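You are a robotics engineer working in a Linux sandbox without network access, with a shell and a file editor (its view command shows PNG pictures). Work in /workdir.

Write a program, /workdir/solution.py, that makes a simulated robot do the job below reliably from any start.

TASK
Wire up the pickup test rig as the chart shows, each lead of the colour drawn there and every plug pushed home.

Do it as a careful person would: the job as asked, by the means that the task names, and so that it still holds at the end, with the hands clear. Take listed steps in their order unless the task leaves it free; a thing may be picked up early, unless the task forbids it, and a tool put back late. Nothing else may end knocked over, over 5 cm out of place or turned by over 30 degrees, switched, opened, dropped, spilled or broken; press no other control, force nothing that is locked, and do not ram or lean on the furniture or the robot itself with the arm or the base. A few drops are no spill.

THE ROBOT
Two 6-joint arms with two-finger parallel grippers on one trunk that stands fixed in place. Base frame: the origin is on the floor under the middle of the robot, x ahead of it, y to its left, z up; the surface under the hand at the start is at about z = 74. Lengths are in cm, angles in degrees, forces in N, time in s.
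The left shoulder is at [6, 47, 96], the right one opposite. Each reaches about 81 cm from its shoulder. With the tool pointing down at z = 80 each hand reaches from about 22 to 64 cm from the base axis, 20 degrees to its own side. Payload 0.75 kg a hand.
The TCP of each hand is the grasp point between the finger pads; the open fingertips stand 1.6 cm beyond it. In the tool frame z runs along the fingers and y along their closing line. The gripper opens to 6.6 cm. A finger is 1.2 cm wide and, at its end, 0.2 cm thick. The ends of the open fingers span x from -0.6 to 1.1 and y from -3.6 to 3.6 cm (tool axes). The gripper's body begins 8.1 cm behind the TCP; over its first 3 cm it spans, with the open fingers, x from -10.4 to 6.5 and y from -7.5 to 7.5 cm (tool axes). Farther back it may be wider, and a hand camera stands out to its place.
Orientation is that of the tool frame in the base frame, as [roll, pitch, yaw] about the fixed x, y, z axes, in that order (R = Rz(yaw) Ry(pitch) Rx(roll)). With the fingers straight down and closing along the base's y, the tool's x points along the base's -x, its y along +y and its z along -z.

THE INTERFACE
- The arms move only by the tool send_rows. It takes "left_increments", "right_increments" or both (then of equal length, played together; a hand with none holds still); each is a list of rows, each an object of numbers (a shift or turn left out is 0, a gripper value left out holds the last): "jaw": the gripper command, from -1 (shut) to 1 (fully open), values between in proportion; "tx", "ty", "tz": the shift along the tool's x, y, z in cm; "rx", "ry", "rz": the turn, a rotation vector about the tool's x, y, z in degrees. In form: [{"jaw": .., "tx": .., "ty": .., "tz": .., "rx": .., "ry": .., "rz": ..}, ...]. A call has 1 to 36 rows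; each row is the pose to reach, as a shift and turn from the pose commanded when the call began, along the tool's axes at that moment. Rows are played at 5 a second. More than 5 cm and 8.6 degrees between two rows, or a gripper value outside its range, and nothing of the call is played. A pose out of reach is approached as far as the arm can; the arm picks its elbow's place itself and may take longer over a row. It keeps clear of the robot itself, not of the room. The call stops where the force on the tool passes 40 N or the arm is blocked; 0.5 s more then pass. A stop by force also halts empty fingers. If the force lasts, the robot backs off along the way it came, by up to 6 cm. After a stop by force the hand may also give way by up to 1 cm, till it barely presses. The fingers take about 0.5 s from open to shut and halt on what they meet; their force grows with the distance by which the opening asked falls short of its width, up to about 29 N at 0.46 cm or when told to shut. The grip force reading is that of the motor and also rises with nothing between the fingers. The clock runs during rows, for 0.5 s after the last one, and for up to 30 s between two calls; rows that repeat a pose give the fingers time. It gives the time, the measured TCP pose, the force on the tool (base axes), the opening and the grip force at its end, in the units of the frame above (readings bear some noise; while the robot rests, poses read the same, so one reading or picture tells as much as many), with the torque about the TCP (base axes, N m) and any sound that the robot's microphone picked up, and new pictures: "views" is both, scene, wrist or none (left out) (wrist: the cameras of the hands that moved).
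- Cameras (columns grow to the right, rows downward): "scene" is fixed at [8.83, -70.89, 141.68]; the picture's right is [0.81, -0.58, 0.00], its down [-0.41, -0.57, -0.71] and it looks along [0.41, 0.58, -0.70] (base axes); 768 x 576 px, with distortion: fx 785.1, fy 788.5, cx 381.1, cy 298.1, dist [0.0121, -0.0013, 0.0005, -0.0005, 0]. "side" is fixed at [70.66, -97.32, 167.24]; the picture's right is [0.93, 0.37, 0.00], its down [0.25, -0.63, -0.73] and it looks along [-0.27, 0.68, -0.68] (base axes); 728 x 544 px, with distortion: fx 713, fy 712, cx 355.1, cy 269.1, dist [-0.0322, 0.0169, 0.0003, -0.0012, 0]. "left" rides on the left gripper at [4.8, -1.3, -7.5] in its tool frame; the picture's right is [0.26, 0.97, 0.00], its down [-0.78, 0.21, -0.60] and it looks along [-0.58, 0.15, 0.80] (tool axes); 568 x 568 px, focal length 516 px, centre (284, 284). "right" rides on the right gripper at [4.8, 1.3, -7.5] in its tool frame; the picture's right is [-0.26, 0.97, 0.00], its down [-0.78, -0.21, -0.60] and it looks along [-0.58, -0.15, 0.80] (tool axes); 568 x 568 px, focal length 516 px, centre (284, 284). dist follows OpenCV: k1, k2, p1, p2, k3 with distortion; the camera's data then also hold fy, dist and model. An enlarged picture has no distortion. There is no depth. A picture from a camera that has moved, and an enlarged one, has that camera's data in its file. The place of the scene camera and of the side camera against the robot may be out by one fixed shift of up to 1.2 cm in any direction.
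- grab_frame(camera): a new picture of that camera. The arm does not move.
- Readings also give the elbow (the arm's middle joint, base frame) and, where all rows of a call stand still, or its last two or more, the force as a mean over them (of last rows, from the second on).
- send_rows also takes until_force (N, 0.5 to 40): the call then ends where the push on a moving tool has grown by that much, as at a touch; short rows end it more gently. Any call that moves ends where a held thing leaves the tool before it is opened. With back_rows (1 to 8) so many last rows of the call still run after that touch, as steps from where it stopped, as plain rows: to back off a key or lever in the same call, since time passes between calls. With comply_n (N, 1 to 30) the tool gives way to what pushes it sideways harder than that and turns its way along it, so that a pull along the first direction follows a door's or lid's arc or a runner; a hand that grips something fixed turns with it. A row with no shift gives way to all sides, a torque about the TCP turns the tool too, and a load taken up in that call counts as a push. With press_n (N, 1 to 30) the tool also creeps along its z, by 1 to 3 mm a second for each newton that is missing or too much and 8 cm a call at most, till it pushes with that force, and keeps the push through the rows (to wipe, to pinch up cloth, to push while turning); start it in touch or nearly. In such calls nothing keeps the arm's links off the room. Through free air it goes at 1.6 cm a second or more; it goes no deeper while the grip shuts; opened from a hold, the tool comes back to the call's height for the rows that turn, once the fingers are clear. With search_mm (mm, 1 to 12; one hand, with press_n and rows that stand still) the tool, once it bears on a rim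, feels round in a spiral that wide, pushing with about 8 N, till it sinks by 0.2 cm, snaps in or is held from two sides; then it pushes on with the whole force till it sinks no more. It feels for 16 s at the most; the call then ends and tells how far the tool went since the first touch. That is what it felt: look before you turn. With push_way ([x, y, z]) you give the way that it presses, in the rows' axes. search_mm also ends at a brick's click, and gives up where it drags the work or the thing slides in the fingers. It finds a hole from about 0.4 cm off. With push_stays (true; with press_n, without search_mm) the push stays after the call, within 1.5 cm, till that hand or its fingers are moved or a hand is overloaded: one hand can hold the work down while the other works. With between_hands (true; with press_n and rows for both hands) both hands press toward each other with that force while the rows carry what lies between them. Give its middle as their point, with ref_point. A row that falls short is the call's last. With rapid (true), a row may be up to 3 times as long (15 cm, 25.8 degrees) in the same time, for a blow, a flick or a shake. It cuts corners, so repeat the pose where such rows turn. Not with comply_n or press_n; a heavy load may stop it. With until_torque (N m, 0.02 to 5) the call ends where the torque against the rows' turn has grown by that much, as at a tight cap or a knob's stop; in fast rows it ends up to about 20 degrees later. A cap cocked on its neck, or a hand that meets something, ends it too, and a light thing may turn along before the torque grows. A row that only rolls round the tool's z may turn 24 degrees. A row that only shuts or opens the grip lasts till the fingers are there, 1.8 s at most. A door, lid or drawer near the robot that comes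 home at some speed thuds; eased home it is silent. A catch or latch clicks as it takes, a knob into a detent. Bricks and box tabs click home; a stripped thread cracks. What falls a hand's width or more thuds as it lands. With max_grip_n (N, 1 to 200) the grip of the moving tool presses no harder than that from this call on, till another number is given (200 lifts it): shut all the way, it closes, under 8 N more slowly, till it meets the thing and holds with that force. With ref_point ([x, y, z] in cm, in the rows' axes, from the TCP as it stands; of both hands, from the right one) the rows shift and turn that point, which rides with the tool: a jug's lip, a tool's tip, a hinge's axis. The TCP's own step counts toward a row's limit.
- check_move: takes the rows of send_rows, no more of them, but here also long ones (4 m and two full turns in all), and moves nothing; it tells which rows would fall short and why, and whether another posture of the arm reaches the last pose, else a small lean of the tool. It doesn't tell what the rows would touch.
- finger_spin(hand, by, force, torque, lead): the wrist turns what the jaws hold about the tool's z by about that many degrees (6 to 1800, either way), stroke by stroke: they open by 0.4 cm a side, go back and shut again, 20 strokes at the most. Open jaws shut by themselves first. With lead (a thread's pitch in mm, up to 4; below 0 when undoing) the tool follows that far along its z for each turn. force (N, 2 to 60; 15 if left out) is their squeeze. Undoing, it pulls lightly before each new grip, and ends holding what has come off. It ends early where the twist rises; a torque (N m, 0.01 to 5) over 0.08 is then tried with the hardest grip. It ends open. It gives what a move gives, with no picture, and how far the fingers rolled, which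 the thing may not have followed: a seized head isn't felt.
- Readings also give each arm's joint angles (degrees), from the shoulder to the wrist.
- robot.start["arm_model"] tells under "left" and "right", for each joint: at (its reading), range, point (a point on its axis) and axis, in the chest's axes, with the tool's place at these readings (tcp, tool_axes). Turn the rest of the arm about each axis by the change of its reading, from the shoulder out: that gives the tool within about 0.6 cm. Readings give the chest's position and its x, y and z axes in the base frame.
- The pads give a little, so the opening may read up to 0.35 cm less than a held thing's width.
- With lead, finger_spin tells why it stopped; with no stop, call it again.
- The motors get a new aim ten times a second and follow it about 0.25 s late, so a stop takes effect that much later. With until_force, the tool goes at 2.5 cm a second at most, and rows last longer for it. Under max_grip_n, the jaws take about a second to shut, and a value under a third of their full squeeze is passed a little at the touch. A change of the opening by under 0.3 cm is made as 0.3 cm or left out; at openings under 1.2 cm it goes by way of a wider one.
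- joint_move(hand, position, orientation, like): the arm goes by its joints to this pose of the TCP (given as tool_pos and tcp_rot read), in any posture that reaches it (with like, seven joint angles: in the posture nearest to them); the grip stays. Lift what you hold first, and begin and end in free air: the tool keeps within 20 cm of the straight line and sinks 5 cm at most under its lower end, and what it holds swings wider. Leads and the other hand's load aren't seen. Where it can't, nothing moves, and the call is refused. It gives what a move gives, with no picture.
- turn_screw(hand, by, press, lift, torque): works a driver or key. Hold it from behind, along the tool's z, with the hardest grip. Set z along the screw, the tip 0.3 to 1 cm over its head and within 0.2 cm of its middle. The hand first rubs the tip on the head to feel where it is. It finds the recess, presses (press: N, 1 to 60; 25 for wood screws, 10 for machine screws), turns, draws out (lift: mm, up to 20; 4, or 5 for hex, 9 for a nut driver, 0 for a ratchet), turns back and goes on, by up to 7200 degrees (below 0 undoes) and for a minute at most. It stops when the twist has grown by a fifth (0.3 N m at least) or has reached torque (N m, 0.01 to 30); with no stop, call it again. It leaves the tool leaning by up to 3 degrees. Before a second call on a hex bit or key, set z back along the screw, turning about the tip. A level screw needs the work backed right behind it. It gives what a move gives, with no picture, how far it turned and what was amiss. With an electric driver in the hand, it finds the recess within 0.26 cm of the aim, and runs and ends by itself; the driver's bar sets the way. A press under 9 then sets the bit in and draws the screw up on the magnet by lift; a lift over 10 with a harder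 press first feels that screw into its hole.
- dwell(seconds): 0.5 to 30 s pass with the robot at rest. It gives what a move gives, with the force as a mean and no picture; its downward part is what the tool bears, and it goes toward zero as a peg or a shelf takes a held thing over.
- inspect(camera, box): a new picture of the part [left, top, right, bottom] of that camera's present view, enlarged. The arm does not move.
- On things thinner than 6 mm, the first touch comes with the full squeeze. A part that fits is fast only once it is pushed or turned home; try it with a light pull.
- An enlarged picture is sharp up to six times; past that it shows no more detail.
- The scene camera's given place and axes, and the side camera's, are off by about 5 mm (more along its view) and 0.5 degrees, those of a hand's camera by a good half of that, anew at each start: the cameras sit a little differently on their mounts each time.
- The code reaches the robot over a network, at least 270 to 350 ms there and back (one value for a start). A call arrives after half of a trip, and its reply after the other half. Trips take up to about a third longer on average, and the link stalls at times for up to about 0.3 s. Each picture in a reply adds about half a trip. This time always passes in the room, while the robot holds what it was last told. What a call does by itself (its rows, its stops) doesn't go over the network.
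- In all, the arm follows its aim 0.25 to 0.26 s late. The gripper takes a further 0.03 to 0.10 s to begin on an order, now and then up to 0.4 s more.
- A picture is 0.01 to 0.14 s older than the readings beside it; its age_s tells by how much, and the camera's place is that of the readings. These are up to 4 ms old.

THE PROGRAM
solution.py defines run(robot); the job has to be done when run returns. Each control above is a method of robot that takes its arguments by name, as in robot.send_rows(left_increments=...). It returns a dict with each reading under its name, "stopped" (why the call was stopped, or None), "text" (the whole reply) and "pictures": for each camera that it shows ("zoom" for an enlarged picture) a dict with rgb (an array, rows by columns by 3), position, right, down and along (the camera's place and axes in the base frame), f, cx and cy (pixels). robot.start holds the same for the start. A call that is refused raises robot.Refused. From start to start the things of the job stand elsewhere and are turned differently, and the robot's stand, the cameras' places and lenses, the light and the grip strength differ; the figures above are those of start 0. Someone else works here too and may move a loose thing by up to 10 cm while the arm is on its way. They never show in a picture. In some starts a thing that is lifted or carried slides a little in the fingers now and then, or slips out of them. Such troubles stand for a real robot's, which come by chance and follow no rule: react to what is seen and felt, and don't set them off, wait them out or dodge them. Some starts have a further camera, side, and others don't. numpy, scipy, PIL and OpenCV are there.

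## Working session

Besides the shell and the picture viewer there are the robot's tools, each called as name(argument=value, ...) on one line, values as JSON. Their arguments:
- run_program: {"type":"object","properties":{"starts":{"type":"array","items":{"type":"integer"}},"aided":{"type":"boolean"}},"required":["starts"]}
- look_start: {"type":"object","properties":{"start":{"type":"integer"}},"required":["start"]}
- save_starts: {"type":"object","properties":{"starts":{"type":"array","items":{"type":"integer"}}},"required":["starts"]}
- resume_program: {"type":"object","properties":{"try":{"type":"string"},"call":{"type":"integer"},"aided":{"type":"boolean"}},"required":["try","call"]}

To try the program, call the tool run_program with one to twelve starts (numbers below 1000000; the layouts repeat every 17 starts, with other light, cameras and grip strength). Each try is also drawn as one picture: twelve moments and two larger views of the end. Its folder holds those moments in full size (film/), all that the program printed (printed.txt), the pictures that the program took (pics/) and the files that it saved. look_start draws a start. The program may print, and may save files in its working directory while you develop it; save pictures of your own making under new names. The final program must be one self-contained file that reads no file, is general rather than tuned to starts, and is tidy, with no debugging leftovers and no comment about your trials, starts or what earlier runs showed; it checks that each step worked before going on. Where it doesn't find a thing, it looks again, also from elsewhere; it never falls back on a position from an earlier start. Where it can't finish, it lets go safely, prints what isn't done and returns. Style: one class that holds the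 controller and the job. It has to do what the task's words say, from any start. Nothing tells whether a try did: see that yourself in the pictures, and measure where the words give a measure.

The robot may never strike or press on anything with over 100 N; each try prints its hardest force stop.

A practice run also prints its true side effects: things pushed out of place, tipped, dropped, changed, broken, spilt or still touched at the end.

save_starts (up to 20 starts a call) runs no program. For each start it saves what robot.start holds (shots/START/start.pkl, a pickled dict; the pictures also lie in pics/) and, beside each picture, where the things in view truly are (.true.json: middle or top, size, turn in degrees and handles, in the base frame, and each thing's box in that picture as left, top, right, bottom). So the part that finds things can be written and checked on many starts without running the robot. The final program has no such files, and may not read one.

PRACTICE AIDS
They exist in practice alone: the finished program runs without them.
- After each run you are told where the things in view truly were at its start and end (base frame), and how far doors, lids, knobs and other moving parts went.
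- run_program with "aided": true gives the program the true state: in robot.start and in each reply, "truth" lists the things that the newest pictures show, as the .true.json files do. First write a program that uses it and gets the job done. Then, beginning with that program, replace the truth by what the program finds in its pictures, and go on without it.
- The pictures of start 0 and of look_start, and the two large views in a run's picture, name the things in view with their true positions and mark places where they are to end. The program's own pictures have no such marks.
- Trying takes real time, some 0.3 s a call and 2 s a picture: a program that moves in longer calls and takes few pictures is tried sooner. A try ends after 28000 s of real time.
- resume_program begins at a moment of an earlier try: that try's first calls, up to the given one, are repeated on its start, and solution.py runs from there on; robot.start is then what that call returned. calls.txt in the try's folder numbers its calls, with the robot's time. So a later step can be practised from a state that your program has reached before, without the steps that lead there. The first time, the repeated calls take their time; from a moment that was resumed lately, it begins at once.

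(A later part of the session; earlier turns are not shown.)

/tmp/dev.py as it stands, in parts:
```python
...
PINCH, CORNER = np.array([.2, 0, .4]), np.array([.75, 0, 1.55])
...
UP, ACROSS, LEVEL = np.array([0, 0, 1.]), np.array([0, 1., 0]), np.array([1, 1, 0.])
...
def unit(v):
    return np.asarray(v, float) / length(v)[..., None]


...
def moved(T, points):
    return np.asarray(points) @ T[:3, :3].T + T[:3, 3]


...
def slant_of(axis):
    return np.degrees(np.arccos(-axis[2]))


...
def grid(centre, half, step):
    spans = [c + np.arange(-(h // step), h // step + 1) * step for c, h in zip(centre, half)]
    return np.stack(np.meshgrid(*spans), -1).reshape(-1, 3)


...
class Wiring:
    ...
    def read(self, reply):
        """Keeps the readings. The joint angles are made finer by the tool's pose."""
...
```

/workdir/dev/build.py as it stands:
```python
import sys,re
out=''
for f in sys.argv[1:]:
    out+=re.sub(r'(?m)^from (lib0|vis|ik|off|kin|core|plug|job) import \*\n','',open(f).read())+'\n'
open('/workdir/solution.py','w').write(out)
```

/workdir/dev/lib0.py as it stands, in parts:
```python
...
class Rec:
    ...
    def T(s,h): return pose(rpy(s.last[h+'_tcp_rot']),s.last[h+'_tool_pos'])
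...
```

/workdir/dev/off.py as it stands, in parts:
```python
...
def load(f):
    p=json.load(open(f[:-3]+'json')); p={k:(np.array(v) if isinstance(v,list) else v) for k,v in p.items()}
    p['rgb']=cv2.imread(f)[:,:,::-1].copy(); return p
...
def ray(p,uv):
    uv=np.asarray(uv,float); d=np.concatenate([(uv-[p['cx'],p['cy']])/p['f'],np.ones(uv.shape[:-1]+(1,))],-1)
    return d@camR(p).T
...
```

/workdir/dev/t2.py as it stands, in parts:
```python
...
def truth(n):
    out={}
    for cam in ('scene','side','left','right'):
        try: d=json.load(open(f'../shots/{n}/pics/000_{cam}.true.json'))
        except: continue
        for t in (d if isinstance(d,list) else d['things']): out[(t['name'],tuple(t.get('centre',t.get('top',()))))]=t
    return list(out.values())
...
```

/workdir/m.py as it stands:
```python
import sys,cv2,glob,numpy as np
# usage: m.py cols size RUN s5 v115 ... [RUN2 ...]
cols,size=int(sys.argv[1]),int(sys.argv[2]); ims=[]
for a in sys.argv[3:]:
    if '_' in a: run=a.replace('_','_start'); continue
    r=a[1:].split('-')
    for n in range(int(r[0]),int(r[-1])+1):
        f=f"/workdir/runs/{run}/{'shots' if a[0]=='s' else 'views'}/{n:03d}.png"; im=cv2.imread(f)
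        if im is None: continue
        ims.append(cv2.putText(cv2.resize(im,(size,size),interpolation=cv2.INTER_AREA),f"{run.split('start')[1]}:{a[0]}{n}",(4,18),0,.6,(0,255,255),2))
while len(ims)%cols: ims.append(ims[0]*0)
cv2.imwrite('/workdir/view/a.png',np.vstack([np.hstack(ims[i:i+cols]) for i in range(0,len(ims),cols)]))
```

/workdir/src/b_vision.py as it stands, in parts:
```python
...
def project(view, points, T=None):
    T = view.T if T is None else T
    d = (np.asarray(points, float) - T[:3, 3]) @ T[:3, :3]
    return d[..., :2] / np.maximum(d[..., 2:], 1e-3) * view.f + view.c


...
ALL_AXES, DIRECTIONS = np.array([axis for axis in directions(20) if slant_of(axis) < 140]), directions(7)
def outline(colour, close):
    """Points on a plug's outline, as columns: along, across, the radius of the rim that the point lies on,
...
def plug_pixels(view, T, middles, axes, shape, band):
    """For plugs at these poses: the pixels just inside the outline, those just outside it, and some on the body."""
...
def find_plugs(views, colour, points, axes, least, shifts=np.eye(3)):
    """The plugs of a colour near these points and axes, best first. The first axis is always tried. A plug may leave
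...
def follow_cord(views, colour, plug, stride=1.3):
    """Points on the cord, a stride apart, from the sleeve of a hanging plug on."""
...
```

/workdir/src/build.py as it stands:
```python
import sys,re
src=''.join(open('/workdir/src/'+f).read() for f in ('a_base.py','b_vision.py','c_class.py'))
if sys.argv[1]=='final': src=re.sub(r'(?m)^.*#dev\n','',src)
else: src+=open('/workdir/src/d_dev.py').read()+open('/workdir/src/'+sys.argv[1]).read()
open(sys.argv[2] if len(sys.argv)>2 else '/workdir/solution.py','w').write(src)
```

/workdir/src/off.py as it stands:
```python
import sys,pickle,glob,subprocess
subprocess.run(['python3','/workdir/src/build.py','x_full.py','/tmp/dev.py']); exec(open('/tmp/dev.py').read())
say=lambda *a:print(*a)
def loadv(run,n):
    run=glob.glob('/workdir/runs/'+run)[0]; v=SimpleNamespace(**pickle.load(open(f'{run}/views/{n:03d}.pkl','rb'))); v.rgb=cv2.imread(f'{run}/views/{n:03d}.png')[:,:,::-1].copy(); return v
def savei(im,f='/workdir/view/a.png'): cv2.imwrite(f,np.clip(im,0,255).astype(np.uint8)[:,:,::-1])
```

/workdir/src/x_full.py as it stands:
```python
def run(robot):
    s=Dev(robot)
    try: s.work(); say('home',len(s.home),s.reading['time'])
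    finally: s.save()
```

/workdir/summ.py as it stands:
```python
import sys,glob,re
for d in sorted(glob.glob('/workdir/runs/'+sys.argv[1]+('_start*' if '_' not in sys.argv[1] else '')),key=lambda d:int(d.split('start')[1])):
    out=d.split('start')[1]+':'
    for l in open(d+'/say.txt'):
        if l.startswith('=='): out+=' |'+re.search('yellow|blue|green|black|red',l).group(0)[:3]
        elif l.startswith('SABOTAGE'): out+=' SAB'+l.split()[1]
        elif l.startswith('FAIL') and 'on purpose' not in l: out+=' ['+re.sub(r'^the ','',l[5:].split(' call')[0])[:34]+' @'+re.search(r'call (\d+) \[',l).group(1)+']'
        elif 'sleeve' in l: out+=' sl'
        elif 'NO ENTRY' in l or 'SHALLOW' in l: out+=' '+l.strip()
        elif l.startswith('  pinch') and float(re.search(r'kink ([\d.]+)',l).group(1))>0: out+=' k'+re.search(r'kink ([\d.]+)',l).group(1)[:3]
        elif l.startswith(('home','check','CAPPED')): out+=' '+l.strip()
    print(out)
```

run_program(starts=[34,35,36,37,38,39,40,41,42,43,44,45], aided=true)

```text
start 34: the program ran to its end; ended at 1598 s after 617 calls; force stops 0; side effects: none; picture: runs/041_start34/film.png
truly, at the start (base frame, cm): blue lead middle [56.1, 25.7, 74.3]; blue plug middle [57.3, 16.3, 74.6], turned 131.0 degrees; blue plug middle [53.3, 16.6, 74.6], turned 42.0 degrees; yellow lead middle [49.8, 27.4, 74.3]; yellow plug middle [48.3, 18.0, 74.6], turned 94.0 degrees; yellow plug middle [44.5, 19.4, 74.6], turned 102.0 degrees; red lead middle [38.1, 26.2, 74.3]; red plug middle [38.4, 16.9, 74.6], turned 130.0 degrees; red plug middle [34.5, 17.6, 74.6], turned 126.0 degrees; black lead middle [24.3, 25.5, 74.3]; black plug middle [26.7, 16.2, 74.6], turned 141.0 degrees; black plug middle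 [22.7, 16.1, 74.6], turned 122.0 degrees; green lead middle [58.6, -40.0, 74.3]; green plug middle [54.9, -31.2, 74.6], turned 82.0 degrees; green plug middle [51.7, -33.5, 74.6], turned 170.0 degrees; black lead middle [44.2, -41.9, 74.3]
truly, at the end (base frame, cm): blue lead middle [47.6, -1.7, 87.0]; blue plug middle [41.1, -2.9, 79.3], turned 111.0 degrees; blue plug middle [51.7, 4.5, 79.3], turned 106.0 degrees; yellow lead middle [46.8, -9.9, 87.3]; yellow plug middle [41.1, -7.7, 79.3], turned 97.0 degrees; yellow plug middle [51.7, -6.5, 79.3], turned 105.0 degrees; red lead middle [34.5, 7.8, 87.4]; red plug middle [41.1, 6.0, 79.6], turned 99.0 degrees; red plug middle [30.3, 6.8, 79.5], turned -88.0 degrees; black lead middle [28.6, 0.3, 87.5]; black plug middle [30.3, -4.1, 79.3], turned 86.0 degrees; black plug middle [30.3, 2.1, 79.3], turned 86.0 degrees; green lead middle [44.5, -14.5, 87.1]; green plug middle [51.7, -17.5, 79.3], turned 71.0 degrees; green plug middle [41.1, -12.5, 79.3], turned -105.0 degrees; black lead middle [34.6, -20.5, 85.5]

start 35: the program ran to its end; ended at 1885 s after 678 calls; force stops 0; side effects: none; picture: runs/041_start35/film.png
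truly, at the start (base frame, cm): blue lead middle [57.3, 31.0, 74.3]; blue plug middle [56.3, 21.5, 74.6], turned 118.0 degrees; blue plug middle [52.5, 22.7, 74.6], turned 29.0 degrees; yellow lead middle [43.5, 31.1, 74.3]; yellow plug middle [47.7, 22.5, 74.6], turned 104.0 degrees; yellow plug middle [43.9, 21.6, 74.6], turned 75.0 degrees; red lead middle [40.2, 35.1, 74.4]; red plug middle [40.1, 26.0, 74.6], turned -171.0 degrees; red plug middle [36.0, 26.6, 74.6], turned 161.0 degrees; black lead middle [26.1, 33.8, 74.3]; black plug middle [27.6, 24.3, 74.6], turned 135.0 degrees; black plug middle [23.6, 24.5, 74.6], turned 117.0 degrees; green lead middle [52.3, -34.1, 74.3]; green plug middle [53.3, -24.6, 74.6], turned 54.0 degrees; green plug middle [49.3, -25.0, 74.6], turned 141.0 degrees; black lead middle [39.6, -37.0, 74.3]
truly, at the end (base frame, cm): blue lead middle [45.2, 4.2, 85.2]; blue plug middle [51.7, 9.5, 79.3], turned 105.0 degrees; blue plug middle [41.1, 2.1, 79.3], turned -85.0 degrees; yellow lead middle [46.8, -5.2, 86.9]; yellow plug middle [41.1, -2.7, 79.3], turned 72.0 degrees; yellow plug middle [51.7, -1.5, 79.3], turned 102.0 degrees; red lead middle [34.0, 12.3, 84.8]; red plug middle [41.1, 11.0, 79.6], turned 104.0 degrees; red plug middle [30.3, 11.9, 79.5], turned 8.0 degrees; black lead middle [28.5, 5.5, 87.3]; black plug middle [30.3, 0.9, 79.3], turned 87.0 degrees; black plug middle [30.3, 7.1, 79.3], turned 96.0 degrees; green lead middle [47.0, -7.6, 87.3]; green plug middle [41.1, -7.5, 79.3], turned 62.0 degrees; green plug middle [51.7, -12.5, 79.3], turned 74.0 degrees; black lead middle [28.3, -8.3, 87.2]
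blue lead: the left hand does not have the plug
blue lead: the left hand does not have the plug
blue lead: the left hand does not have the plug

start 36: the program ran to its end; ended at 1559 s after 577 calls; force stops 0; side effects: none; picture: runs/041_start36/film.png
truly, at the start (base frame, cm): blue lead middle [68.8, 31.9, 74.3]; blue plug middle [71.7, 22.8, 74.6], turned 141.0 degrees; blue plug middle [67.7, 22.4, 74.6], turned 52.0 degrees; yellow lead middle [55.7, 32.6, 74.3]; yellow plug middle [56.8, 22.6, 74.6], turned 35.0 degrees; yellow plug middle [52.3, 24.2, 74.6], turned 132.0 degrees; red lead middle [48.3, 30.3, 74.3]; red plug middle [49.7, 21.4, 74.6], turned 144.0 degrees; red plug middle [45.6, 21.1, 74.6], turned 31.0 degrees; black lead middle [34.4, 31.6, 74.3]; black plug middle [37.0, 22.3, 74.6], turned 142.0 degrees; black plug middle [33.0, 22.1, 74.6], turned 123.0 degrees; green lead middle [61.6, -37.1, 74.3]; green plug middle [62.3, -27.6, 74.6], turned 56.0 degrees; green plug middle [58.4, -28.2, 74.6], turned 144.0 degrees; black lead middle [50.8, -34.9, 74.3]
truly, at the end (base frame, cm): blue lead middle [57.5, 3.3, 86.9]; blue plug middle [51.1, 2.1, 79.3], turned 88.0 degrees; blue plug middle [61.7, 9.5, 79.3], turned 112.0 degrees; yellow lead middle [56.9, 0.6, 86.6]; yellow plug middle [61.7, -1.5, 79.3], turned -24.0 degrees; yellow plug middle [51.1, -2.7, 79.3], turned 107.0 degrees; red lead middle [44.1, 12.6, 84.6]; red plug middle [51.1, 11.0, 79.5], turned 111.0 degrees; red plug middle [40.3, 11.9, 79.5], turned -6.0 degrees; black lead middle [39.1, 4.9, 87.9]; black plug middle [40.3, 0.9, 79.3], turned 96.0 degrees; black plug middle [40.3, 7.1, 79.3], turned 101.0 degrees; green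 lead middle [57.1, -7.1, 86.9]; green plug middle [51.1, -7.5, 79.3], turned 91.0 degrees; green plug middle [61.7, -12.5, 79.3], turned 75.0 degrees; black lead middle [40.0, -7.6, 88.1]

start 37: the program ran to its end; ended at 1558 s after 574 calls; force stops 0; side effects: none; picture: runs/041_start37/film.png
truly, at the start (base frame, cm): blue lead middle [58.0, 44.0, 74.3]; blue plug middle [59.9, 34.7, 74.6], turned 135.0 degrees; blue plug middle [55.9, 34.7, 74.6], turned 46.0 degrees; yellow lead middle [50.4, 47.4, 74.3]; yellow plug middle [52.2, 38.1, 74.6], turned 112.0 degrees; yellow plug middle [48.2, 38.1, 74.6], turned 131.0 degrees; red lead middle [44.7, 44.2, 74.3]; red plug middle [44.2, 34.9, 74.6], turned 125.0 degrees; red plug middle [40.3, 36.0, 74.6], turned 121.0 degrees; black lead middle [35.3, 49.2, 74.3]; black plug middle [35.1, 39.7, 74.6], turned 125.0 degrees; black plug middle [31.2, 40.6, 74.6], turned 106.0 degrees; green lead middle [53.3, -20.3, 74.5]; green plug middle [58.6, -12.5, 74.6], turned -35.0 degrees; green plug middle [55.0, -10.9, 74.6], turned -30.0 degrees; black lead middle [52.5, -17.9, 74.4]
truly, at the end (base frame, cm): blue lead middle [52.8, 18.0, 86.7]; blue plug middle [46.1, 17.1, 79.3], turned 104.0 degrees; blue plug middle [56.7, 24.5, 79.3], turned 108.0 degrees; yellow lead middle [51.6, 10.5, 87.5]; yellow plug middle [46.1, 12.3, 79.3], turned 85.0 degrees; yellow plug middle [56.7, 13.5, 79.3], turned 112.0 degrees; red lead middle [39.4, 28.1, 85.7]; red plug middle [46.1, 26.0, 79.6], turned 106.0 degrees; red plug middle [35.4, 26.9, 79.6], turned -53.0 degrees; black lead middle [35.3, 22.6, 83.3]; black plug middle [35.3, 22.1, 79.3], turned -142.0 degrees; black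 plug middle [35.3, 15.9, 79.3], turned 109.0 degrees; green lead middle [50.0, 5.7, 87.4]; green plug middle [56.7, 2.5, 79.3], turned 71.0 degrees; green plug middle [46.1, 7.5, 79.3], turned -102.0 degrees; black lead middle [40.1, 0.2, 84.7]

start 38: the program ran to its end; ended at 1951 s after 774 calls; force stops 2, the hardest at 40 N; side effects: none; picture: runs/041_start38/film.png
truly, at the start (base frame, cm): blue lead middle [54.0, 39.6, 74.3]; blue plug middle [55.3, 30.2, 74.6], turned 132.0 degrees; blue plug middle [51.3, 30.5, 74.6], turned 43.0 degrees; yellow lead middle [44.7, 37.1, 74.3]; yellow plug middle [47.8, 28.1, 74.6], turned 121.0 degrees; yellow plug middle [43.8, 27.6, 74.6], turned 130.0 degrees; red lead middle [35.0, 34.1, 74.3]; red plug middle [38.1, 25.3, 74.6], turned 148.0 degrees; red plug middle [34.1, 24.8, 74.6], turned 143.0 degrees; black lead middle [24.2, 33.9, 74.3]; black plug middle [27.6, 24.9, 74.6], turned 147.0 degrees; black plug middle [23.7, 24.3, 74.6], turned 128.0 degrees; green lead middle [52.7, -28.3, 74.3]; green plug middle [52.7, -18.8, 74.6], turned 60.0 degrees; green plug middle [48.8, -19.6, 74.6], turned 147.0 degrees; black lead middle [46.7, -28.6, 74.3]
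truly, at the end (base frame, cm): blue lead middle [47.8, 8.1, 86.8]; blue plug middle [41.1, 7.1, 79.3], turned 101.0 degrees; blue plug middle [51.7, 14.5, 79.3], turned 110.0 degrees; yellow lead middle [46.7, -0.2, 87.0]; yellow plug middle [41.1, 2.3, 79.3], turned 103.0 degrees; yellow plug middle [51.7, 3.5, 79.3], turned 106.0 degrees; red lead middle [32.6, 12.0, 82.1]; red plug middle [41.1, 16.0, 79.5], turned 103.0 degrees; red plug middle [29.9, 15.2, 78.8], turned -8.0 degrees; black lead middle [28.4, 10.6, 87.1]; black plug middle [30.3, 5.9, 79.3], turned 86.0 degrees; black plug middle [30.3, 12.1, 79.3], turned 95.0 degrees; green lead middle [47.0, -2.6, 87.3]; green plug middle [41.1, -2.5, 79.3], turned 86.0 degrees; green plug middle [51.7, -7.5, 79.3], turned 72.0 degrees; black lead middle [28.4, -4.9, 85.2]
red lead: the plug does not snap into amp power
red lead: the left hand does not have the plug
red lead: the right hand does not have the cord
red lead: the plug does not snap into amp power
red lead: the left hand does not have the plug

start 39: the program ran to its end; ended at 1656 s after 611 calls; force stops 0; side effects: none; picture: runs/041_start39/film.png
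truly, at the start (base frame, cm): blue lead middle [66.2, 35.0, 74.3]; blue plug middle [66.1, 25.5, 74.6], turned 123.0 degrees; blue plug middle [62.2, 26.4, 74.6], turned 34.0 degrees; yellow lead middle [56.1, 29.5, 74.3]; yellow plug middle [58.6, 20.3, 74.6], turned 121.0 degrees; yellow plug middle [54.6, 20.0, 74.6], turned 128.0 degrees; red lead middle [50.2, 33.9, 74.3]; red plug middle [49.6, 24.6, 74.6], turned 124.0 degrees; red plug middle [45.7, 25.8, 74.6], turned 120.0 degrees; black lead middle [37.7, 34.6, 74.3]; black plug middle [41.5, 25.8, 74.6], turned 149.0 degrees; black plug middle [37.5, 25.1, 74.6], turned 130.0 degrees; green lead middle [60.8, -36.4, 74.3]; green plug middle [63.2, -27.1, 74.6], turned 45.0 degrees; green plug middle [59.2, -27.0, 74.6], turned 133.0 degrees; black lead middle [48.4, -33.6, 74.3]
truly, at the end (base frame, cm): blue lead middle [57.7, 3.2, 86.8]; blue plug middle [51.1, 2.1, 79.3], turned 105.0 degrees; blue plug middle [61.7, 9.5, 79.3], turned 111.0 degrees; yellow lead middle [57.2, -4.3, 87.6]; yellow plug middle [51.1, -2.7, 79.3], turned 105.0 degrees; yellow plug middle [61.7, -1.5, 79.3], turned 122.0 degrees; red lead middle [44.4, 13.2, 85.4]; red plug middle [51.1, 11.0, 79.6], turned 105.0 degrees; red plug middle [40.3, 11.9, 79.5], turned -49.0 degrees; black lead middle [41.0, 7.4, 83.1]; black plug middle [40.3, 7.1, 79.3], turned -146.0 degrees; black plug middle [40.3, 0.9, 79.3], turned 96.0 degrees; green lead middle [55.0, -9.3, 87.4]; green plug middle [61.7, -12.5, 79.3], turned 75.0 degrees; green plug middle [51.1, -7.5, 79.3], turned -107.0 degrees; black lead middle [38.9, -10.0, 85.5]

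start 40: the program ran to its end; ended at 1529 s after 555 calls; force stops 0; side effects: none; picture: runs/041_start40/film.png
truly, at the start (base frame, cm): blue lead middle [56.2, 42.2, 74.4]; blue plug middle [61.8, 34.6, 74.6], turned 34.0 degrees; blue plug middle [58.4, 32.8, 74.6], turned -14.0 degrees; yellow lead middle [51.8, 41.4, 74.4]; yellow plug middle [53.5, 32.1, 74.6], turned 30.0 degrees; yellow plug middle [49.5, 32.2, 74.6], turned 164.0 degrees; red lead middle [46.2, 39.9, 74.3]; red plug middle [45.6, 30.5, 74.6], turned 141.0 degrees; red plug middle [41.8, 31.8, 74.6], turned 136.0 degrees; black lead middle [30.7, 41.4, 74.3]; black plug middle [33.1, 32.2, 74.6], turned 141.0 degrees; black plug middle [29.1, 32.0, 74.6], turned 122.0 degrees; green lead middle [63.9, -24.5, 74.3]; green plug middle [61.1, -15.4, 74.6], turned 77.0 degrees; green plug middle [57.6, -17.4, 74.6], turned 165.0 degrees; black lead middle [51.1, -26.7, 74.3]
truly, at the end (base frame, cm): blue lead middle [51.2, 14.7, 86.8]; blue plug middle [56.7, 19.5, 79.3], turned -159.0 degrees; blue plug middle [46.1, 12.1, 79.3], turned -171.0 degrees; yellow lead middle [51.9, 4.9, 87.1]; yellow plug middle [46.1, 7.3, 79.3], turned 105.0 degrees; yellow plug middle [56.7, 8.5, 79.3], turned 105.0 degrees; red lead middle [38.9, 22.4, 84.8]; red plug middle [46.0, 21.0, 79.6], turned 110.0 degrees; red plug middle [35.4, 21.8, 79.6], turned -3.0 degrees; black lead middle [34.3, 15.0, 87.9]; black plug middle [35.3, 10.9, 79.3], turned 103.0 degrees; black plug middle [35.3, 17.1, 79.3], turned 109.0 degrees; green lead middle [52.1, 2.3, 87.4]; green plug middle [46.1, 2.5, 79.3], turned 60.0 degrees; green plug middle [56.7, -2.5, 79.3], turned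 72.0 degrees; black lead middle [33.2, 1.1, 86.6]

start 41: the program ran to its end; ended at 1804 s after 654 calls; force stops 1, the hardest at 40 N; side effects: none; picture: runs/041_start41/film.png
truly, at the start (base frame, cm): blue lead middle [67.1, 43.4, 74.3]; blue plug middle [70.0, 34.3, 74.6], turned 142.0 degrees; blue plug middle [66.1, 33.9, 74.6], turned 53.0 degrees; yellow lead middle [54.4, 39.9, 74.3]; yellow plug middle [58.9, 31.5, 74.6], turned 150.0 degrees; yellow plug middle [55.0, 30.3, 74.6], turned 156.0 degrees; red lead middle [51.8, 42.2, 74.5]; red plug middle [50.7, 32.9, 74.6], turned -174.0 degrees; red plug middle [47.0, 34.4, 74.6], turned 159.0 degrees; black lead middle [35.5, 44.9, 74.3]; black plug middle [41.4, 37.4, 74.6], turned 164.0 degrees; black plug middle [37.8, 35.6, 74.6], turned 145.0 degrees; green lead middle [68.1, -22.8, 74.3]; green plug middle [67.9, -13.3, 74.6], turned 61.0 degrees; green plug middle [64.1, -14.2, 74.6], turned 148.0 degrees; black lead middle [61.4, -23.9, 74.3]
truly, at the end (base frame, cm): blue lead middle [57.6, 12.9, 86.7]; blue plug middle [51.1, 12.1, 79.3], turned 103.0 degrees; blue plug middle [61.7, 19.5, 79.3], turned 108.0 degrees; yellow lead middle [56.8, 6.2, 87.9]; yellow plug middle [51.1, 7.3, 79.3], turned 123.0 degrees; yellow plug middle [61.7, 8.5, 79.3], turned 110.0 degrees; red lead middle [43.3, 22.9, 83.4]; red plug middle [40.3, 21.9, 79.6], turned 132.0 degrees; red plug middle [51.0, 21.0, 79.6], turned 19.0 degrees; black lead middle [41.7, 17.4, 83.4]; black plug middle [40.3, 17.1, 79.3], turned -141.0 degrees; black plug middle [40.3, 10.9, 79.3], turned 100.0 degrees; green lead middle [57.4, 2.6, 87.1]; green plug middle [51.1, 2.5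, 79.3], turned 72.0 degrees; green plug middle [61.7, -2.5, 79.3], turned 64.0 degrees; black lead middle [45.5, -2.0, 87.6]
green lead: stopped in row 1 (right hand): the force on the tool passed its limit at 40 N (the readings are from after the stop); the commanded pose is now the measured one
black lead: the right hand does not have the plug

start 42: the program ran to its end; ended at 1235 s after 442 calls; force stops 1, the hardest at 264 N; side effects: tr volume lead a is still touched; tr volume lead is still touched; picture: runs/041_start42/film.png
truly, at the start (base frame, cm): blue lead middle [56.1, 32.7, 74.3]; blue plug middle [56.0, 23.2, 74.6], turned 123.0 degrees; blue plug middle [52.1, 24.0, 74.6], turned 34.0 degrees; yellow lead middle [45.4, 34.1, 74.3]; yellow plug middle [47.1, 24.7, 74.6], turned 112.0 degrees; yellow plug middle [43.1, 24.8, 74.6], turned 121.0 degrees; red lead middle [36.0, 30.4, 74.3]; red plug middle [38.8, 21.6, 74.6], turned 145.0 degrees; red plug middle [34.8, 21.2, 74.6], turned 141.0 degrees; black lead middle [25.4, 33.2, 74.3]; black plug middle [28.8, 24.3, 74.6], turned 147.0 degrees; black plug middle [24.9, 23.7, 74.6], turned 128.0 degrees; green lead middle [58.6, -32.2, 74.3]; green plug middle [55.0, -23.4, 74.6], turned 82.0 degrees; green plug middle [51.7, -25.6, 74.6], turned 170.0 degrees; black lead middle [45.3, -33.5, 74.3]
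truly, at the end (base frame, cm): blue lead middle [47.6, 3.2, 86.9]; blue plug middle [41.1, 2.1, 79.3], turned 94.0 degrees; blue plug middle [51.7, 9.5, 79.3], turned 104.0 degrees; yellow lead middle [46.8, -5.4, 86.8]; yellow plug middle [41.1, -2.7, 79.3], turned 71.0 degrees; yellow plug middle [51.7, -1.5, 79.3], turned 101.0 degrees; red lead middle [36.0, 30.4, 74.3]; red plug middle [38.8, 21.6, 74.6], turned 145.0 degrees; red plug middle [34.8, 21.2, 74.6], turned 141.0 degrees; black lead middle [28.1, 5.6, 87.0]; black plug middle [30.3, 0.9, 79.3], turned 86.0 degrees; black plug middle [30.3, 7.1, 79.3], turned 91.0 degrees; green lead middle [47.1, -7.7, 87.4]; green plug middle [41.1, -7.5, 79.3], turned 62.0 degrees; green plug middle [51.7, -12.5, 79.3], turned 75.0 degrees; black lead middle [27.4, 4.8, 103.4]
black lead: the cord is caught
black lead: no plug hangs there
black lead: stopped in row 15 (left hand): the force on the tool passed its limit at 264 N (the readings are from after the stop); the commanded pose is now the measured one
black lead: stopped in row 3 (right hand): the held thing left the tool; the commanded pose is now the measured one
black lead: the cord is caught

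start 43: the program ran to its end; ended at 1641 s after 621 calls; force stops 0; side effects: none; picture: runs/041_start43/film.png
truly, at the start (base frame, cm): blue lead middle [64.9, 30.2, 74.3]; blue plug middle [67.3, 21.0, 74.6], turned 138.0 degrees; blue plug middle [63.3, 20.8, 74.6], turned 50.0 degrees; yellow lead middle [58.0, 34.4, 74.3]; yellow plug middle [58.4, 24.9, 74.6], turned 105.0 degrees; yellow plug middle [54.4, 25.6, 74.6], turned 114.0 degrees; red lead middle [45.1, 33.1, 74.3]; red plug middle [48.3, 24.4, 74.6], turned 148.0 degrees; red plug middle [44.3, 23.8, 74.6], turned 144.0 degrees; black lead middle [34.6, 29.5, 74.3]; black plug middle [36.8, 20.2, 74.6], turned 139.0 degrees; black plug middle [32.8, 20.2, 74.6], turned 121.0 degrees; green lead middle [60.7, -39.7, 74.3]; green plug middle [59.9, -30.6, 74.6], turned 40.0 degrees; green plug middle [56.0, -31.3, 74.6], turned 127.0 degrees; black lead middle [50.2, -33.8, 74.3]
truly, at the end (base frame, cm): blue lead middle [57.7, 3.4, 87.1]; blue plug middle [51.1, 2.1, 79.3], turned 123.0 degrees; blue plug middle [61.7, 9.5, 79.3], turned 110.0 degrees; yellow lead middle [56.8, -4.1, 87.8]; yellow plug middle [51.1, -2.7, 79.3], turned 103.0 degrees; yellow plug middle [61.7, -1.5, 79.3], turned 122.0 degrees; red lead middle [44.0, 12.3, 85.1]; red plug middle [51.1, 11.0, 79.6], turned 105.0 degrees; red plug middle [40.4, 11.8, 79.6], turned 13.0 degrees; black lead middle [39.0, 5.2, 87.7]; black plug middle [40.3, 0.9, 79.3], turned 90.0 degrees; black plug middle [40.3, 7.1, 79.3], turned 97.0 degrees; green lead middle [53.9, -9.7, 86.1]; green plug middle [61.7, -12.5, 79.3], turned 75.0 degrees; green plug middle [51.1, -7.5, 79.3], turned -109.0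 degrees; black lead middle [38.7, -8.3, 87.4]

start 44: the program ran to its end; ended at 1640 s after 605 calls; force stops 0; side effects: none; picture: runs/041_start44/film.png
truly, at the start (base frame, cm): blue lead middle [64.9, 39.2, 74.3]; blue plug middle [63.0, 29.9, 74.6], turned -10.0 degrees; blue plug middle [61.8, 30.8, 74.6], turned 158.0 degrees; yellow lead middle [54.3, 35.3, 74.3]; yellow plug middle [52.4, 26.1, 74.6], turned 30.0 degrees; yellow plug middle [48.8, 27.4, 74.6], turned 20.0 degrees; red lead middle [44.0, 37.1, 74.3]; red plug middle [44.4, 27.8, 74.6], turned 130.0 degrees; red plug middle [40.4, 28.5, 74.6], turned 126.0 degrees; black lead middle [33.8, 38.3, 74.3]; black plug middle [33.8, 28.7, 74.6], turned 126.0 degrees; black plug middle [29.9, 29.6, 74.6], turned 107.0 degrees; green lead middle [57.4, -32.0, 74.3]; green plug middle [60.1, -22.8, 74.6], turned 44.0 degrees; green plug middle [56.1, -22.5, 74.6], turned 131.0 degrees; black lead middle [47.7, -30.7, 74.3]
truly, at the end (base frame, cm): blue lead middle [50.6, 10.0, 87.6]; blue plug middle [56.7, 14.5, 79.3], turned 107.0 degrees; blue plug middle [46.1, 7.1, 79.3], turned -68.0 degrees; yellow lead middle [51.9, 0.5, 87.6]; yellow plug middle [46.1, 2.3, 79.3], turned 115.0 degrees; yellow plug middle [56.7, 3.5, 79.3], turned 108.0 degrees; red lead middle [39.2, 18.1, 85.5]; red plug middle [46.1, 16.0, 79.6], turned 106.0 degrees; red plug middle [35.4, 16.8, 79.6], turned -55.0 degrees; black lead middle [33.5, 10.3, 87.4]; black plug middle [35.3, 5.9, 79.3], turned 95.0 degrees; black plug middle [35.3, 12.1, 79.3], turned 96.0 degrees; green lead middle [49.7, -4.5, 87.2]; green plug middle [56.7, -7.5, 79.3], turned 70.0 degrees;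 green plug middle [46.1, -2.5, 79.3], turned -102.0 degrees; black lead middle [33.9, -5.2, 85.0]
blue lead: the plug is no longer there

start 45: the program ran to its end; ended at 1950 s after 713 calls; force stops 0; side effects: none; picture: runs/041_start45/film.png
truly, at the start (base frame, cm): blue lead middle [72.2, 29.6, 74.3]; blue plug middle [68.4, 20.8, 74.6], turned 101.0 degrees; blue plug middle [65.2, 23.1, 74.6], turned 12.0 degrees; yellow lead middle [56.2, 34.8, 74.3]; yellow plug middle [59.7, 25.9, 74.6], turned 124.0 degrees; yellow plug middle [55.8, 25.3, 74.6], turned 132.0 degrees; red lead middle [46.7, 33.2, 74.3]; red plug middle [51.3, 25.2, 74.6], turned 158.0 degrees; red plug middle [47.5, 23.9, 74.6], turned 154.0 degrees; black lead middle [39.2, 31.1, 74.3]; black plug middle [38.8, 21.6, 74.6], turned 124.0 degrees; black plug middle [34.9, 22.6, 74.6], turned 107.0 degrees; green lead middle [65.3, -37.2, 74.3]; green plug middle [62.7, -28.0, 74.6], turned 76.0 degrees; green plug middle [59.2, -29.9, 74.6], turned 163.0 degrees; black lead middle [53.2, -33.7, 74.3]
truly, at the end (base frame, cm): blue lead middle [57.7, 3.0, 86.7]; blue plug middle [51.1, 2.1, 79.3], turned 99.0 degrees; blue plug middle [61.7, 9.5, 79.3], turned 110.0 degrees; yellow lead middle [56.8, -3.7, 87.9]; yellow plug middle [51.1, -2.7, 79.3], turned 99.0 degrees; yellow plug middle [61.7, -1.5, 79.3], turned 128.0 degrees; red lead middle [44.1, 12.6, 85.0]; red plug middle [51.1, 11.0, 79.6], turned 111.0 degrees; red plug middle [40.3, 11.8, 79.6], turned -2.0 degrees; black lead middle [40.5, 6.8, 82.8]; black plug middle [40.3, 7.1, 79.3], turned -171.0 degrees; black plug middle [40.3, 0.9, 79.3], turned 97.0 degrees; green lead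 middle [57.1, -7.5, 87.3]; green plug middle [51.1, -7.5, 79.3], turned 59.0 degrees; green plug middle [61.7, -12.5, 79.3], turned 74.0 degrees; black lead middle [39.0, -10.2, 84.8]
black lead: the right hand does not have the plug
black lead: the plug has turned in the fingers
```

```bash
cd /workdir; python3 summ.py 041; awk '/==.*tone in/{p=1} p' runs/041_start42/say.txt | grep -v "press\|pick view\|table views\|approach\|found" | cut -c1-200 | head -60
```

```text
34: |yel |blu |gre SHALLOW |bla |bla |bla |red check 0 [] home 14 1598.4
35: |yel |blu [left hand does not have the plug @156] [left hand does not have the plug @174] [left hand does not have the plug @192] k0.0 |gre |bla |bla |bla |red check 0 [] home 14 1884.5
36: |yel |blu |gre |bla |bla |bla |red check 0 [] home 14 1559.2
37: |yel |blu |gre |bla |bla |bla |red check 0 [] home 14 1557.5
38: |yel |blu |gre |bla |bla |bla |red sl sl sl sl sl sl [plug does not snap into amp power @608] [left hand does not have the plug @621] k0.4 [right hand does not have the cord @647] k0.3 sl sl sl sl sl sl [plug does not snap into amp power @759] [left hand does not have the plug @773] CAPPED home 13 1950.2
39: |yel |blu |gre sl |bla |bla |bla |red check 0 [] home 14 1655.4
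40: |yel |blu |gre |bla |bla |bla |red check 0 [] home 14 1528.7
41: |yel |blu |gre [stopped in row 1 (right hand): the @189] |bla |bla [right hand does not have the plug @434] |bla |red check 0 [] home 14 1804.2
42: |yel |blu |gre |bla |bla [cord is caught @341] [no plug hangs there @359] [stopped in row 15 (left hand): the @385] [stopped in row 3 (right hand): the @421] [cord is caught @441] CAPPED home 8 1234.3
43: |yel sl |blu |gre sl sl |bla |bla |bla |red sl sl check 0 [] home 14 1640.9
44: |yel |blu [plug is no longer there @101] |gre |bla |bla |bla |red check 0 [] home 14 1639.8
45: |yel |blu |gre |bla SHALLOW sl |bla |bla [right hand does not have the plug @498] [plug has turned in the fingers @535] k0.3 |red check 0 [] home 14 1949.9
== namespace(colour='black', sockets=('tone in', 'volume out'), side='right', worker='right', helper='left', carried=False, tried=[]) t 871.3
 step black [] [] None None call 320 t 871.3
  option -10.4 [42.58 -24.28 74.6 ] right
  closed 1.1 opening 3.4 at [0.47 0.17 -0.02] tilt 49.07
 step black [] [] plug None call 332 t 915.6
  hanging [117, 118] [([1.56, -4.97, 0.75], [-0.06, -0.17, -0.98], 0.63)]
  pinch [39.53 -6.83 107.01] kink 0.0 azimuth -70 [0.2 1.64 6.26]
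 step black [] [] plug cord call 340 t 946.8
  carried [-0.79 1.27 1.39] [[-1.2, 4.7, 9.1], [2.1, -5.6, -4.8]]
FAIL the cord is caught call 341 [0.0, 1.09]
  shot 5
 step black [] [] plug cord call 343 t 951.0
   TEXT ['stopped in row 6 (right hand): the held thing left the tool; the commanded pose is now the measured one']
 step black [] [] None cord call 347 t 960.2
  hanging [122, 123] []
  hanging [124, 125] []
  hanging [126, 127] []
FAIL no plug hangs there call 359 [0.0, 6.6]
  shot 6
 step black [] [] None cord call 365 t 1009.6
  hanging [130, 131] []
  hanging [132, 133] [([-2.64, -0.68, 4.69], [-0.23, -0.22, -0.95], 0.66)]
  hanging [134, 135] [([0.03, -0.03, -0.08], [-0.2, -0.16, -0.97], 0.68)]
  take -30 1.22 136
  take 20 1.09 137
 step black [] [] plug cord call 384 t 1070.2
   TEXT ['stopped in row 15 (left hand): the force on the tool passed its limit at 264 N (the readings are from after th']
FAIL stopped in row 15 (left hand): the force on the tool passed its limit at 264 N (the readings are from after the stop); the commanded pose is now the measured one call 385 [0.0, 1.09]
  shot 7
 step black [] [] plug cord call 387 t 1074.6
   TEXT ['stopped in row 6 (right hand): the held thing left the tool; the commanded pose is now the measured one']
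 step black [] [] None cord call 391 t 1083.3
  hanging [140, 141] []
  hanging [142, 143] [([-2.22, -0.35, 5.07], [-0.12, -0.02, -0.99], 0.66)]
  hanging [144, 145] [([0.03, -0.08, 0. ], [-0.14, -0.03, -0.99], 0.69)]
  take -30 1.24 146
  take 20 1.1 147
 step black [] [] plug cord call 416 t 1157.4
  carried [-0.49 0.81 0.96] [[-0.1, 6.0, 8.7], [1.8, -5.0, -3.8]]
   TEXT ['stopped in row 3 (right hand): the held thing left the tool; the commanded pose is now the measured one']
FAIL stopped in row 3 (right hand): the held thing left the tool; the commanded pose is now the measured one call 421 [0.0, 0.0]
  shot 8
 step black [] [] None cord call 427 t 1179.0
  hanging [153, 154] []
  hanging [155, 156] [([-1.65, -0.44, 4.2 ], [0.13, -0.08, -0.99], 0.68)]
  hanging [157, 158] [([-0.03, -0.07, 0.01], [0.07, -0.13, -0.99], 0.73)]
  take -30 1.1 159
 step black [] [] plug cord call 440 t 1231.2
  carried [-0.94 1.32 11.37] [[0.3, 6.7, 9.8], [1.7, -5.7, -5.6]]
FAIL the cord is caught call 441 [0.0, 1.1]
  shot 9
CAPPED
home 8 1234.3
```

```bash
cd /workdir; python3 m.py 4 400 041_42 v117-121 s5 s6 v134-137 s7 s8 v157 v159 s9
```

```text
(no output)
```

View /workdir/view/a.png

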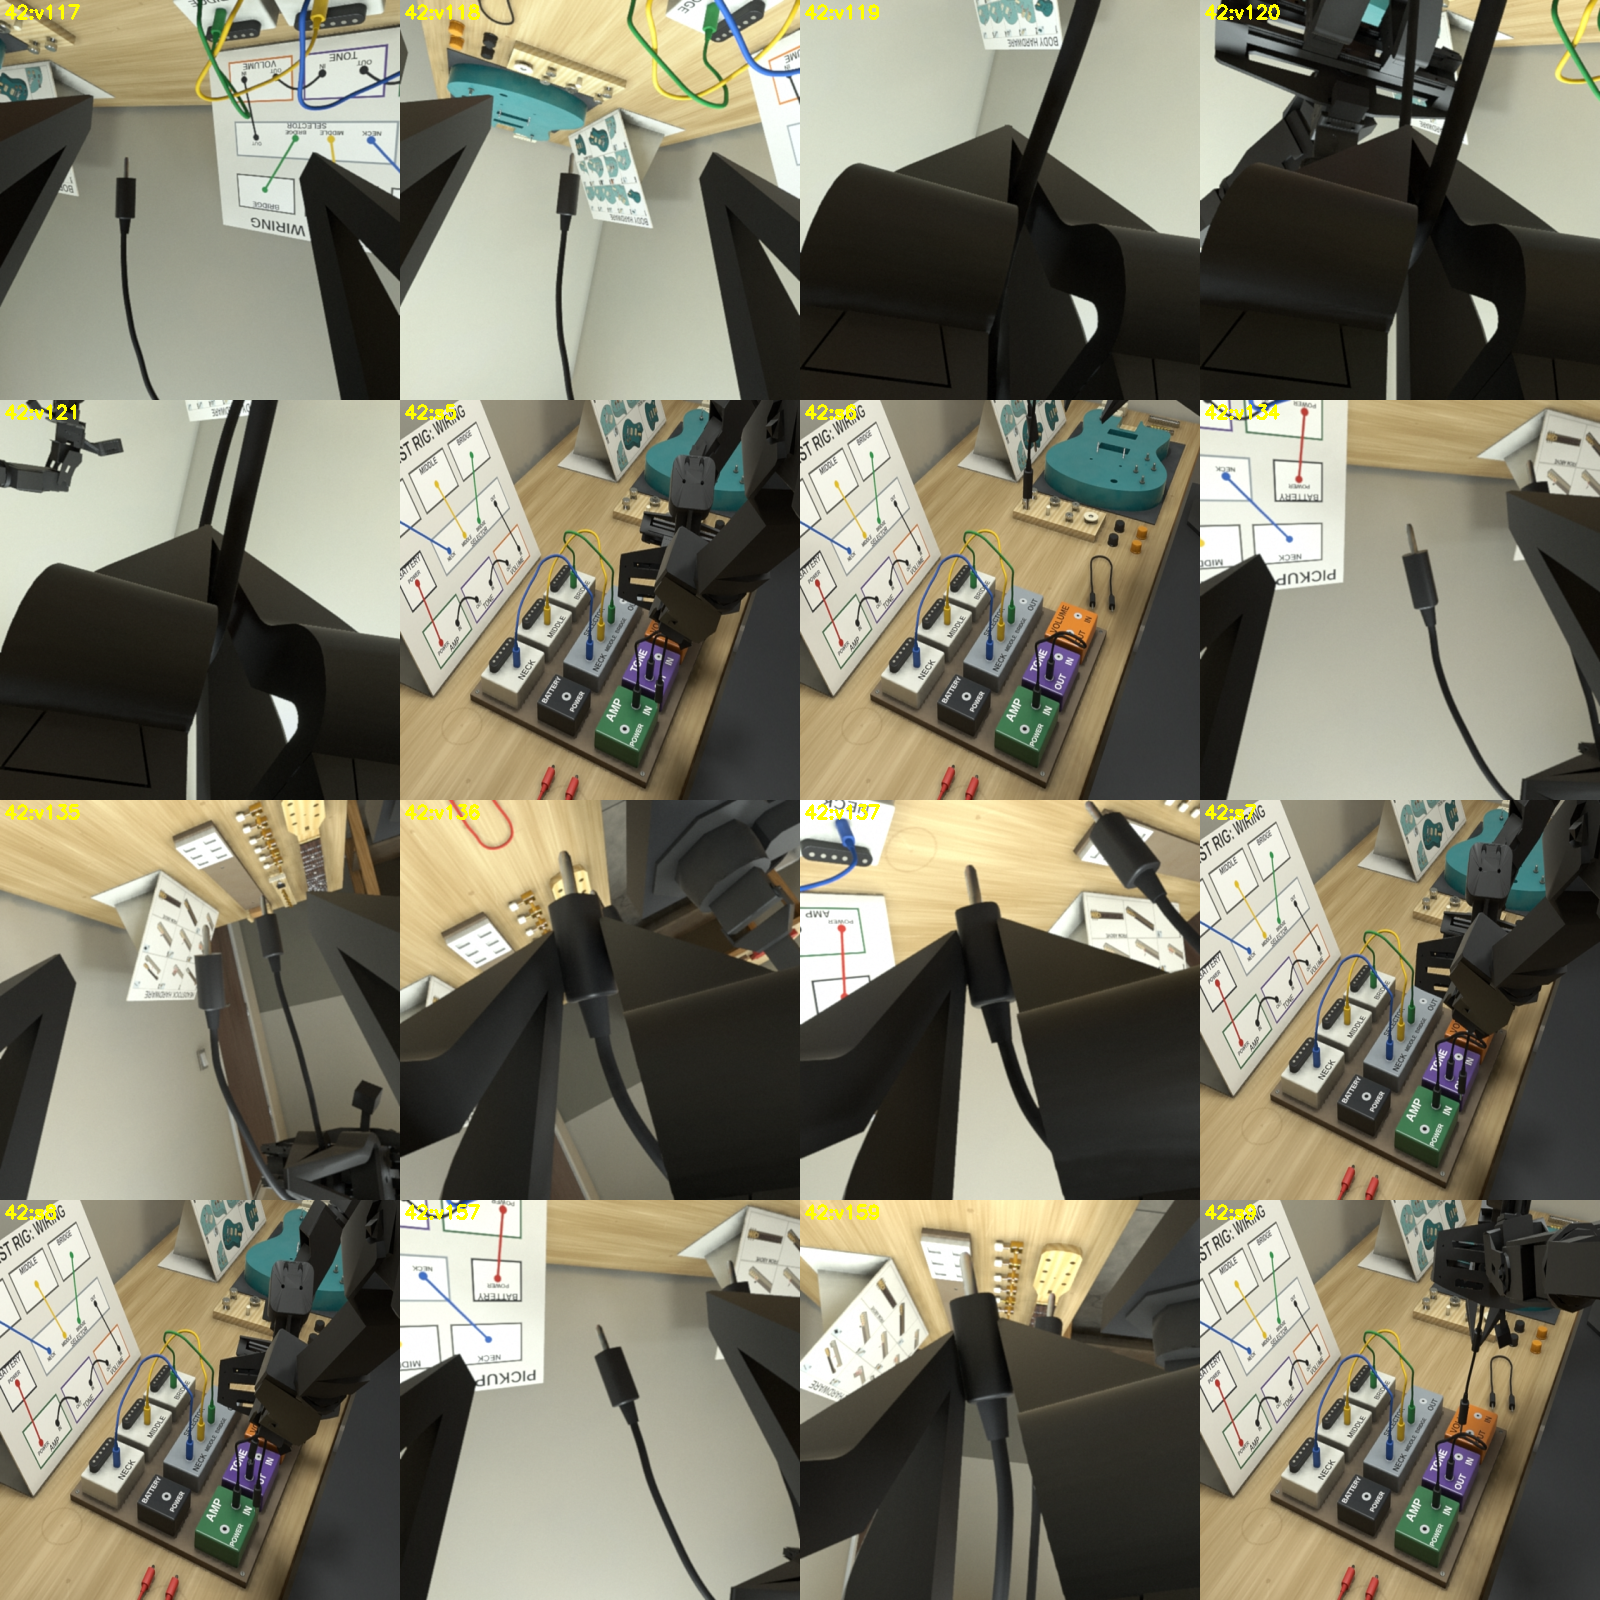

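```bash
cd /workdir; cat > /tmp/a.py <<'E'
exec(open('/workdir/src/off.py').read())
for n in (117,118,119):
    v=loadv('041_start42',n)
    print(n,v.call,v.width,moved(v.tool,PINCH),[(t.get('name'),t.get('middle')) for t in v.truth if 'black' in str(t.get('name'))])
vs=[loadv('041_start42',n) for n in (117,118)]
axes=[-UP]+[a for a in ALL_AXES if 20<slant_of(a)<100]
pts=grid(np.array([38,-3.5,100]),(7,7,6),.3)
for p in find_plugs(vs,'black',pts,axes,.3): print(p)
uv=[np.array([126,198])*568/400,np.array([167,194])*568/400]
D=[ray(v,u) for v,u in zip(vs,uv)]; P=[v.T[:3,3] for v in vs]
t=np.linalg.lstsq(np.c_[D[0],-D[1]],P[1]-P[0],rcond=None)[0]; print(P[0]+t[0]*D[0],P[1]+t[1]*D[1])
log=pickle.load(open('/workdir/runs/041_start42/log.pkl','rb'))
for i in range(332,343):
    n,k,o=log[i]; print(i,n,o.get('time'),o.get('left_tool_pos'),o.get('left_gripper_width'),o.get('left_contact_force'),o.get('right_tool_pos'))
E
python3 /tmp/a.py
```

```text
117 334 6.55 [ 28.41   4.82 100.09] [('black lead', None), ('black plug', None), ('black plug', None), ('black lead', None)]
118 335 6.55 [ 35.17   8.87 100.46] [('black lead', None), ('black plug', None), ('black plug', None), ('black lead', None)]
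119 340 0.0 [ 37.27  -0.39 114.82] [('black lead', None), ('black plug', None), ('black plug', None), ('black lead', None)]
namespace(middle=array([ 39.34,  -8.47, 100.75]), axis=array([-0.06, -0.17, -0.98]), score=np.float64(0.6309002460643015))
[ 39.19  -8.24 100.8 ] [ 39.2   -8.21 100.35]
332 send_rows 915.6 [29.75, 20.06, 107.47] 2.18 [0.9, -0.5, -0.5] [43.45, -25.23, 87.46]
333 send_rows 920.9 [29.74, 20.07, 107.49] 2.18 [0.7, -0.2, -0.9] [34.1, -6.08, 121.46]
334 send_rows 924.2 [28.23, 4.93, 100.53] 6.55 [-1.1, 4.6, -1.1] [34.11, -6.04, 121.51]
335 send_rows 927.6 [35.32, 8.74, 100.95] 6.55 [-4.5, 3.0, -0.8] [34.09, -6.02, 121.53]
336 send_rows 940.2 [37.48, -1.22, 107.53] 6.55 [-2.3, 4.0, 1.0] [34.08, -5.97, 121.57]
337 send_rows 942.3 [39.55, -6.67, 107.47] 6.55 [-4.0, 4.9, 0.1] [34.09, -5.96, 121.59]
338 send_rows 944.1 [39.49, -6.76, 107.46] 0.0 [-3.6, 5.0, 0.3] [34.09, -5.96, 121.59]
339 send_rows 946.8 [37.23, -0.37, 115.34] 0.0 [0.7, -1.4, -3.7] [34.09, -5.95, 121.6]
340 grab_frame None None None None None
341 send_rows 951.0 [26.75, 4.94, 96.45] 0.0 [2.1, -5.6, -4.8] [28.67, -3.1, 87.0]
342 inspect None None None None None
```

```bash
cd /workdir; cat > /tmp/a.py <<'E'
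exec(open('/workdir/src/off.py').read())
vs=[loadv('041_start42',n) for n in (117,118,119)]
for v in vs: print([(t.get('name'),[t[k] for k in t if k in('middle_cm','top_cm','middle','position','at')] ) for t in v.truth if 'black plug' in str(t.get('name'))])
print(vs[0].truth[-1])
m=np.array([39.34,-8.47,100.75]); ax=unit([-.06,-.17,-.98]); ims=[]
for v in vs[:2]:
    im=cv2.resize(v.rgb,None,fx=3,fy=3,interpolation=cv2.INTER_CUBIC)
    inner,outer,body=plug_pixels(v,v.T,m[None],ax[None],outline('black',False),0)
    for u in inner[0]: cv2.circle(im,tuple(int(x) for x in (u+.5)*3),2,(255,0,0),-1)
    cord=follow_cord(vs[:2],'black',SimpleNamespace(middle=m,axis=ax))
    for u in project(v,cord): cv2.circle(im,tuple(int(x) for x in (u+.5)*3),4,(0,255,0),-1)
    c=(project(v,m)*3).astype(int); ims.append(im[c[1]-220:c[1]+580,c[0]-250:c[0]+250])
print(cord)
savei(np.hstack(ims))
E
python3 /tmp/a.py
```

```text
[('black plug', []), ('black plug', [])]
[('black plug', []), ('black plug', [])]
[('black plug', []), ('black plug', [])]
{'name': 'black lead', 'centre': [38.8, -4.3, 115.7], 'corners': [[34.2, -5.4, 122.9], [34.2, -5.4, 123.4], [41.7, -2.7, 115.4], [41.7, -2.6, 116.3]], 'top_z': 125.0}
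[[ 39.5   -8.03 103.31]
 [ 39.54  -7.68 104.56]
 [ 39.58  -7.34 105.81]
 [ 39.54  -6.84 107.01]
 [ 39.66  -6.36 108.21]
 [ 39.93  -5.94 109.42]]
```

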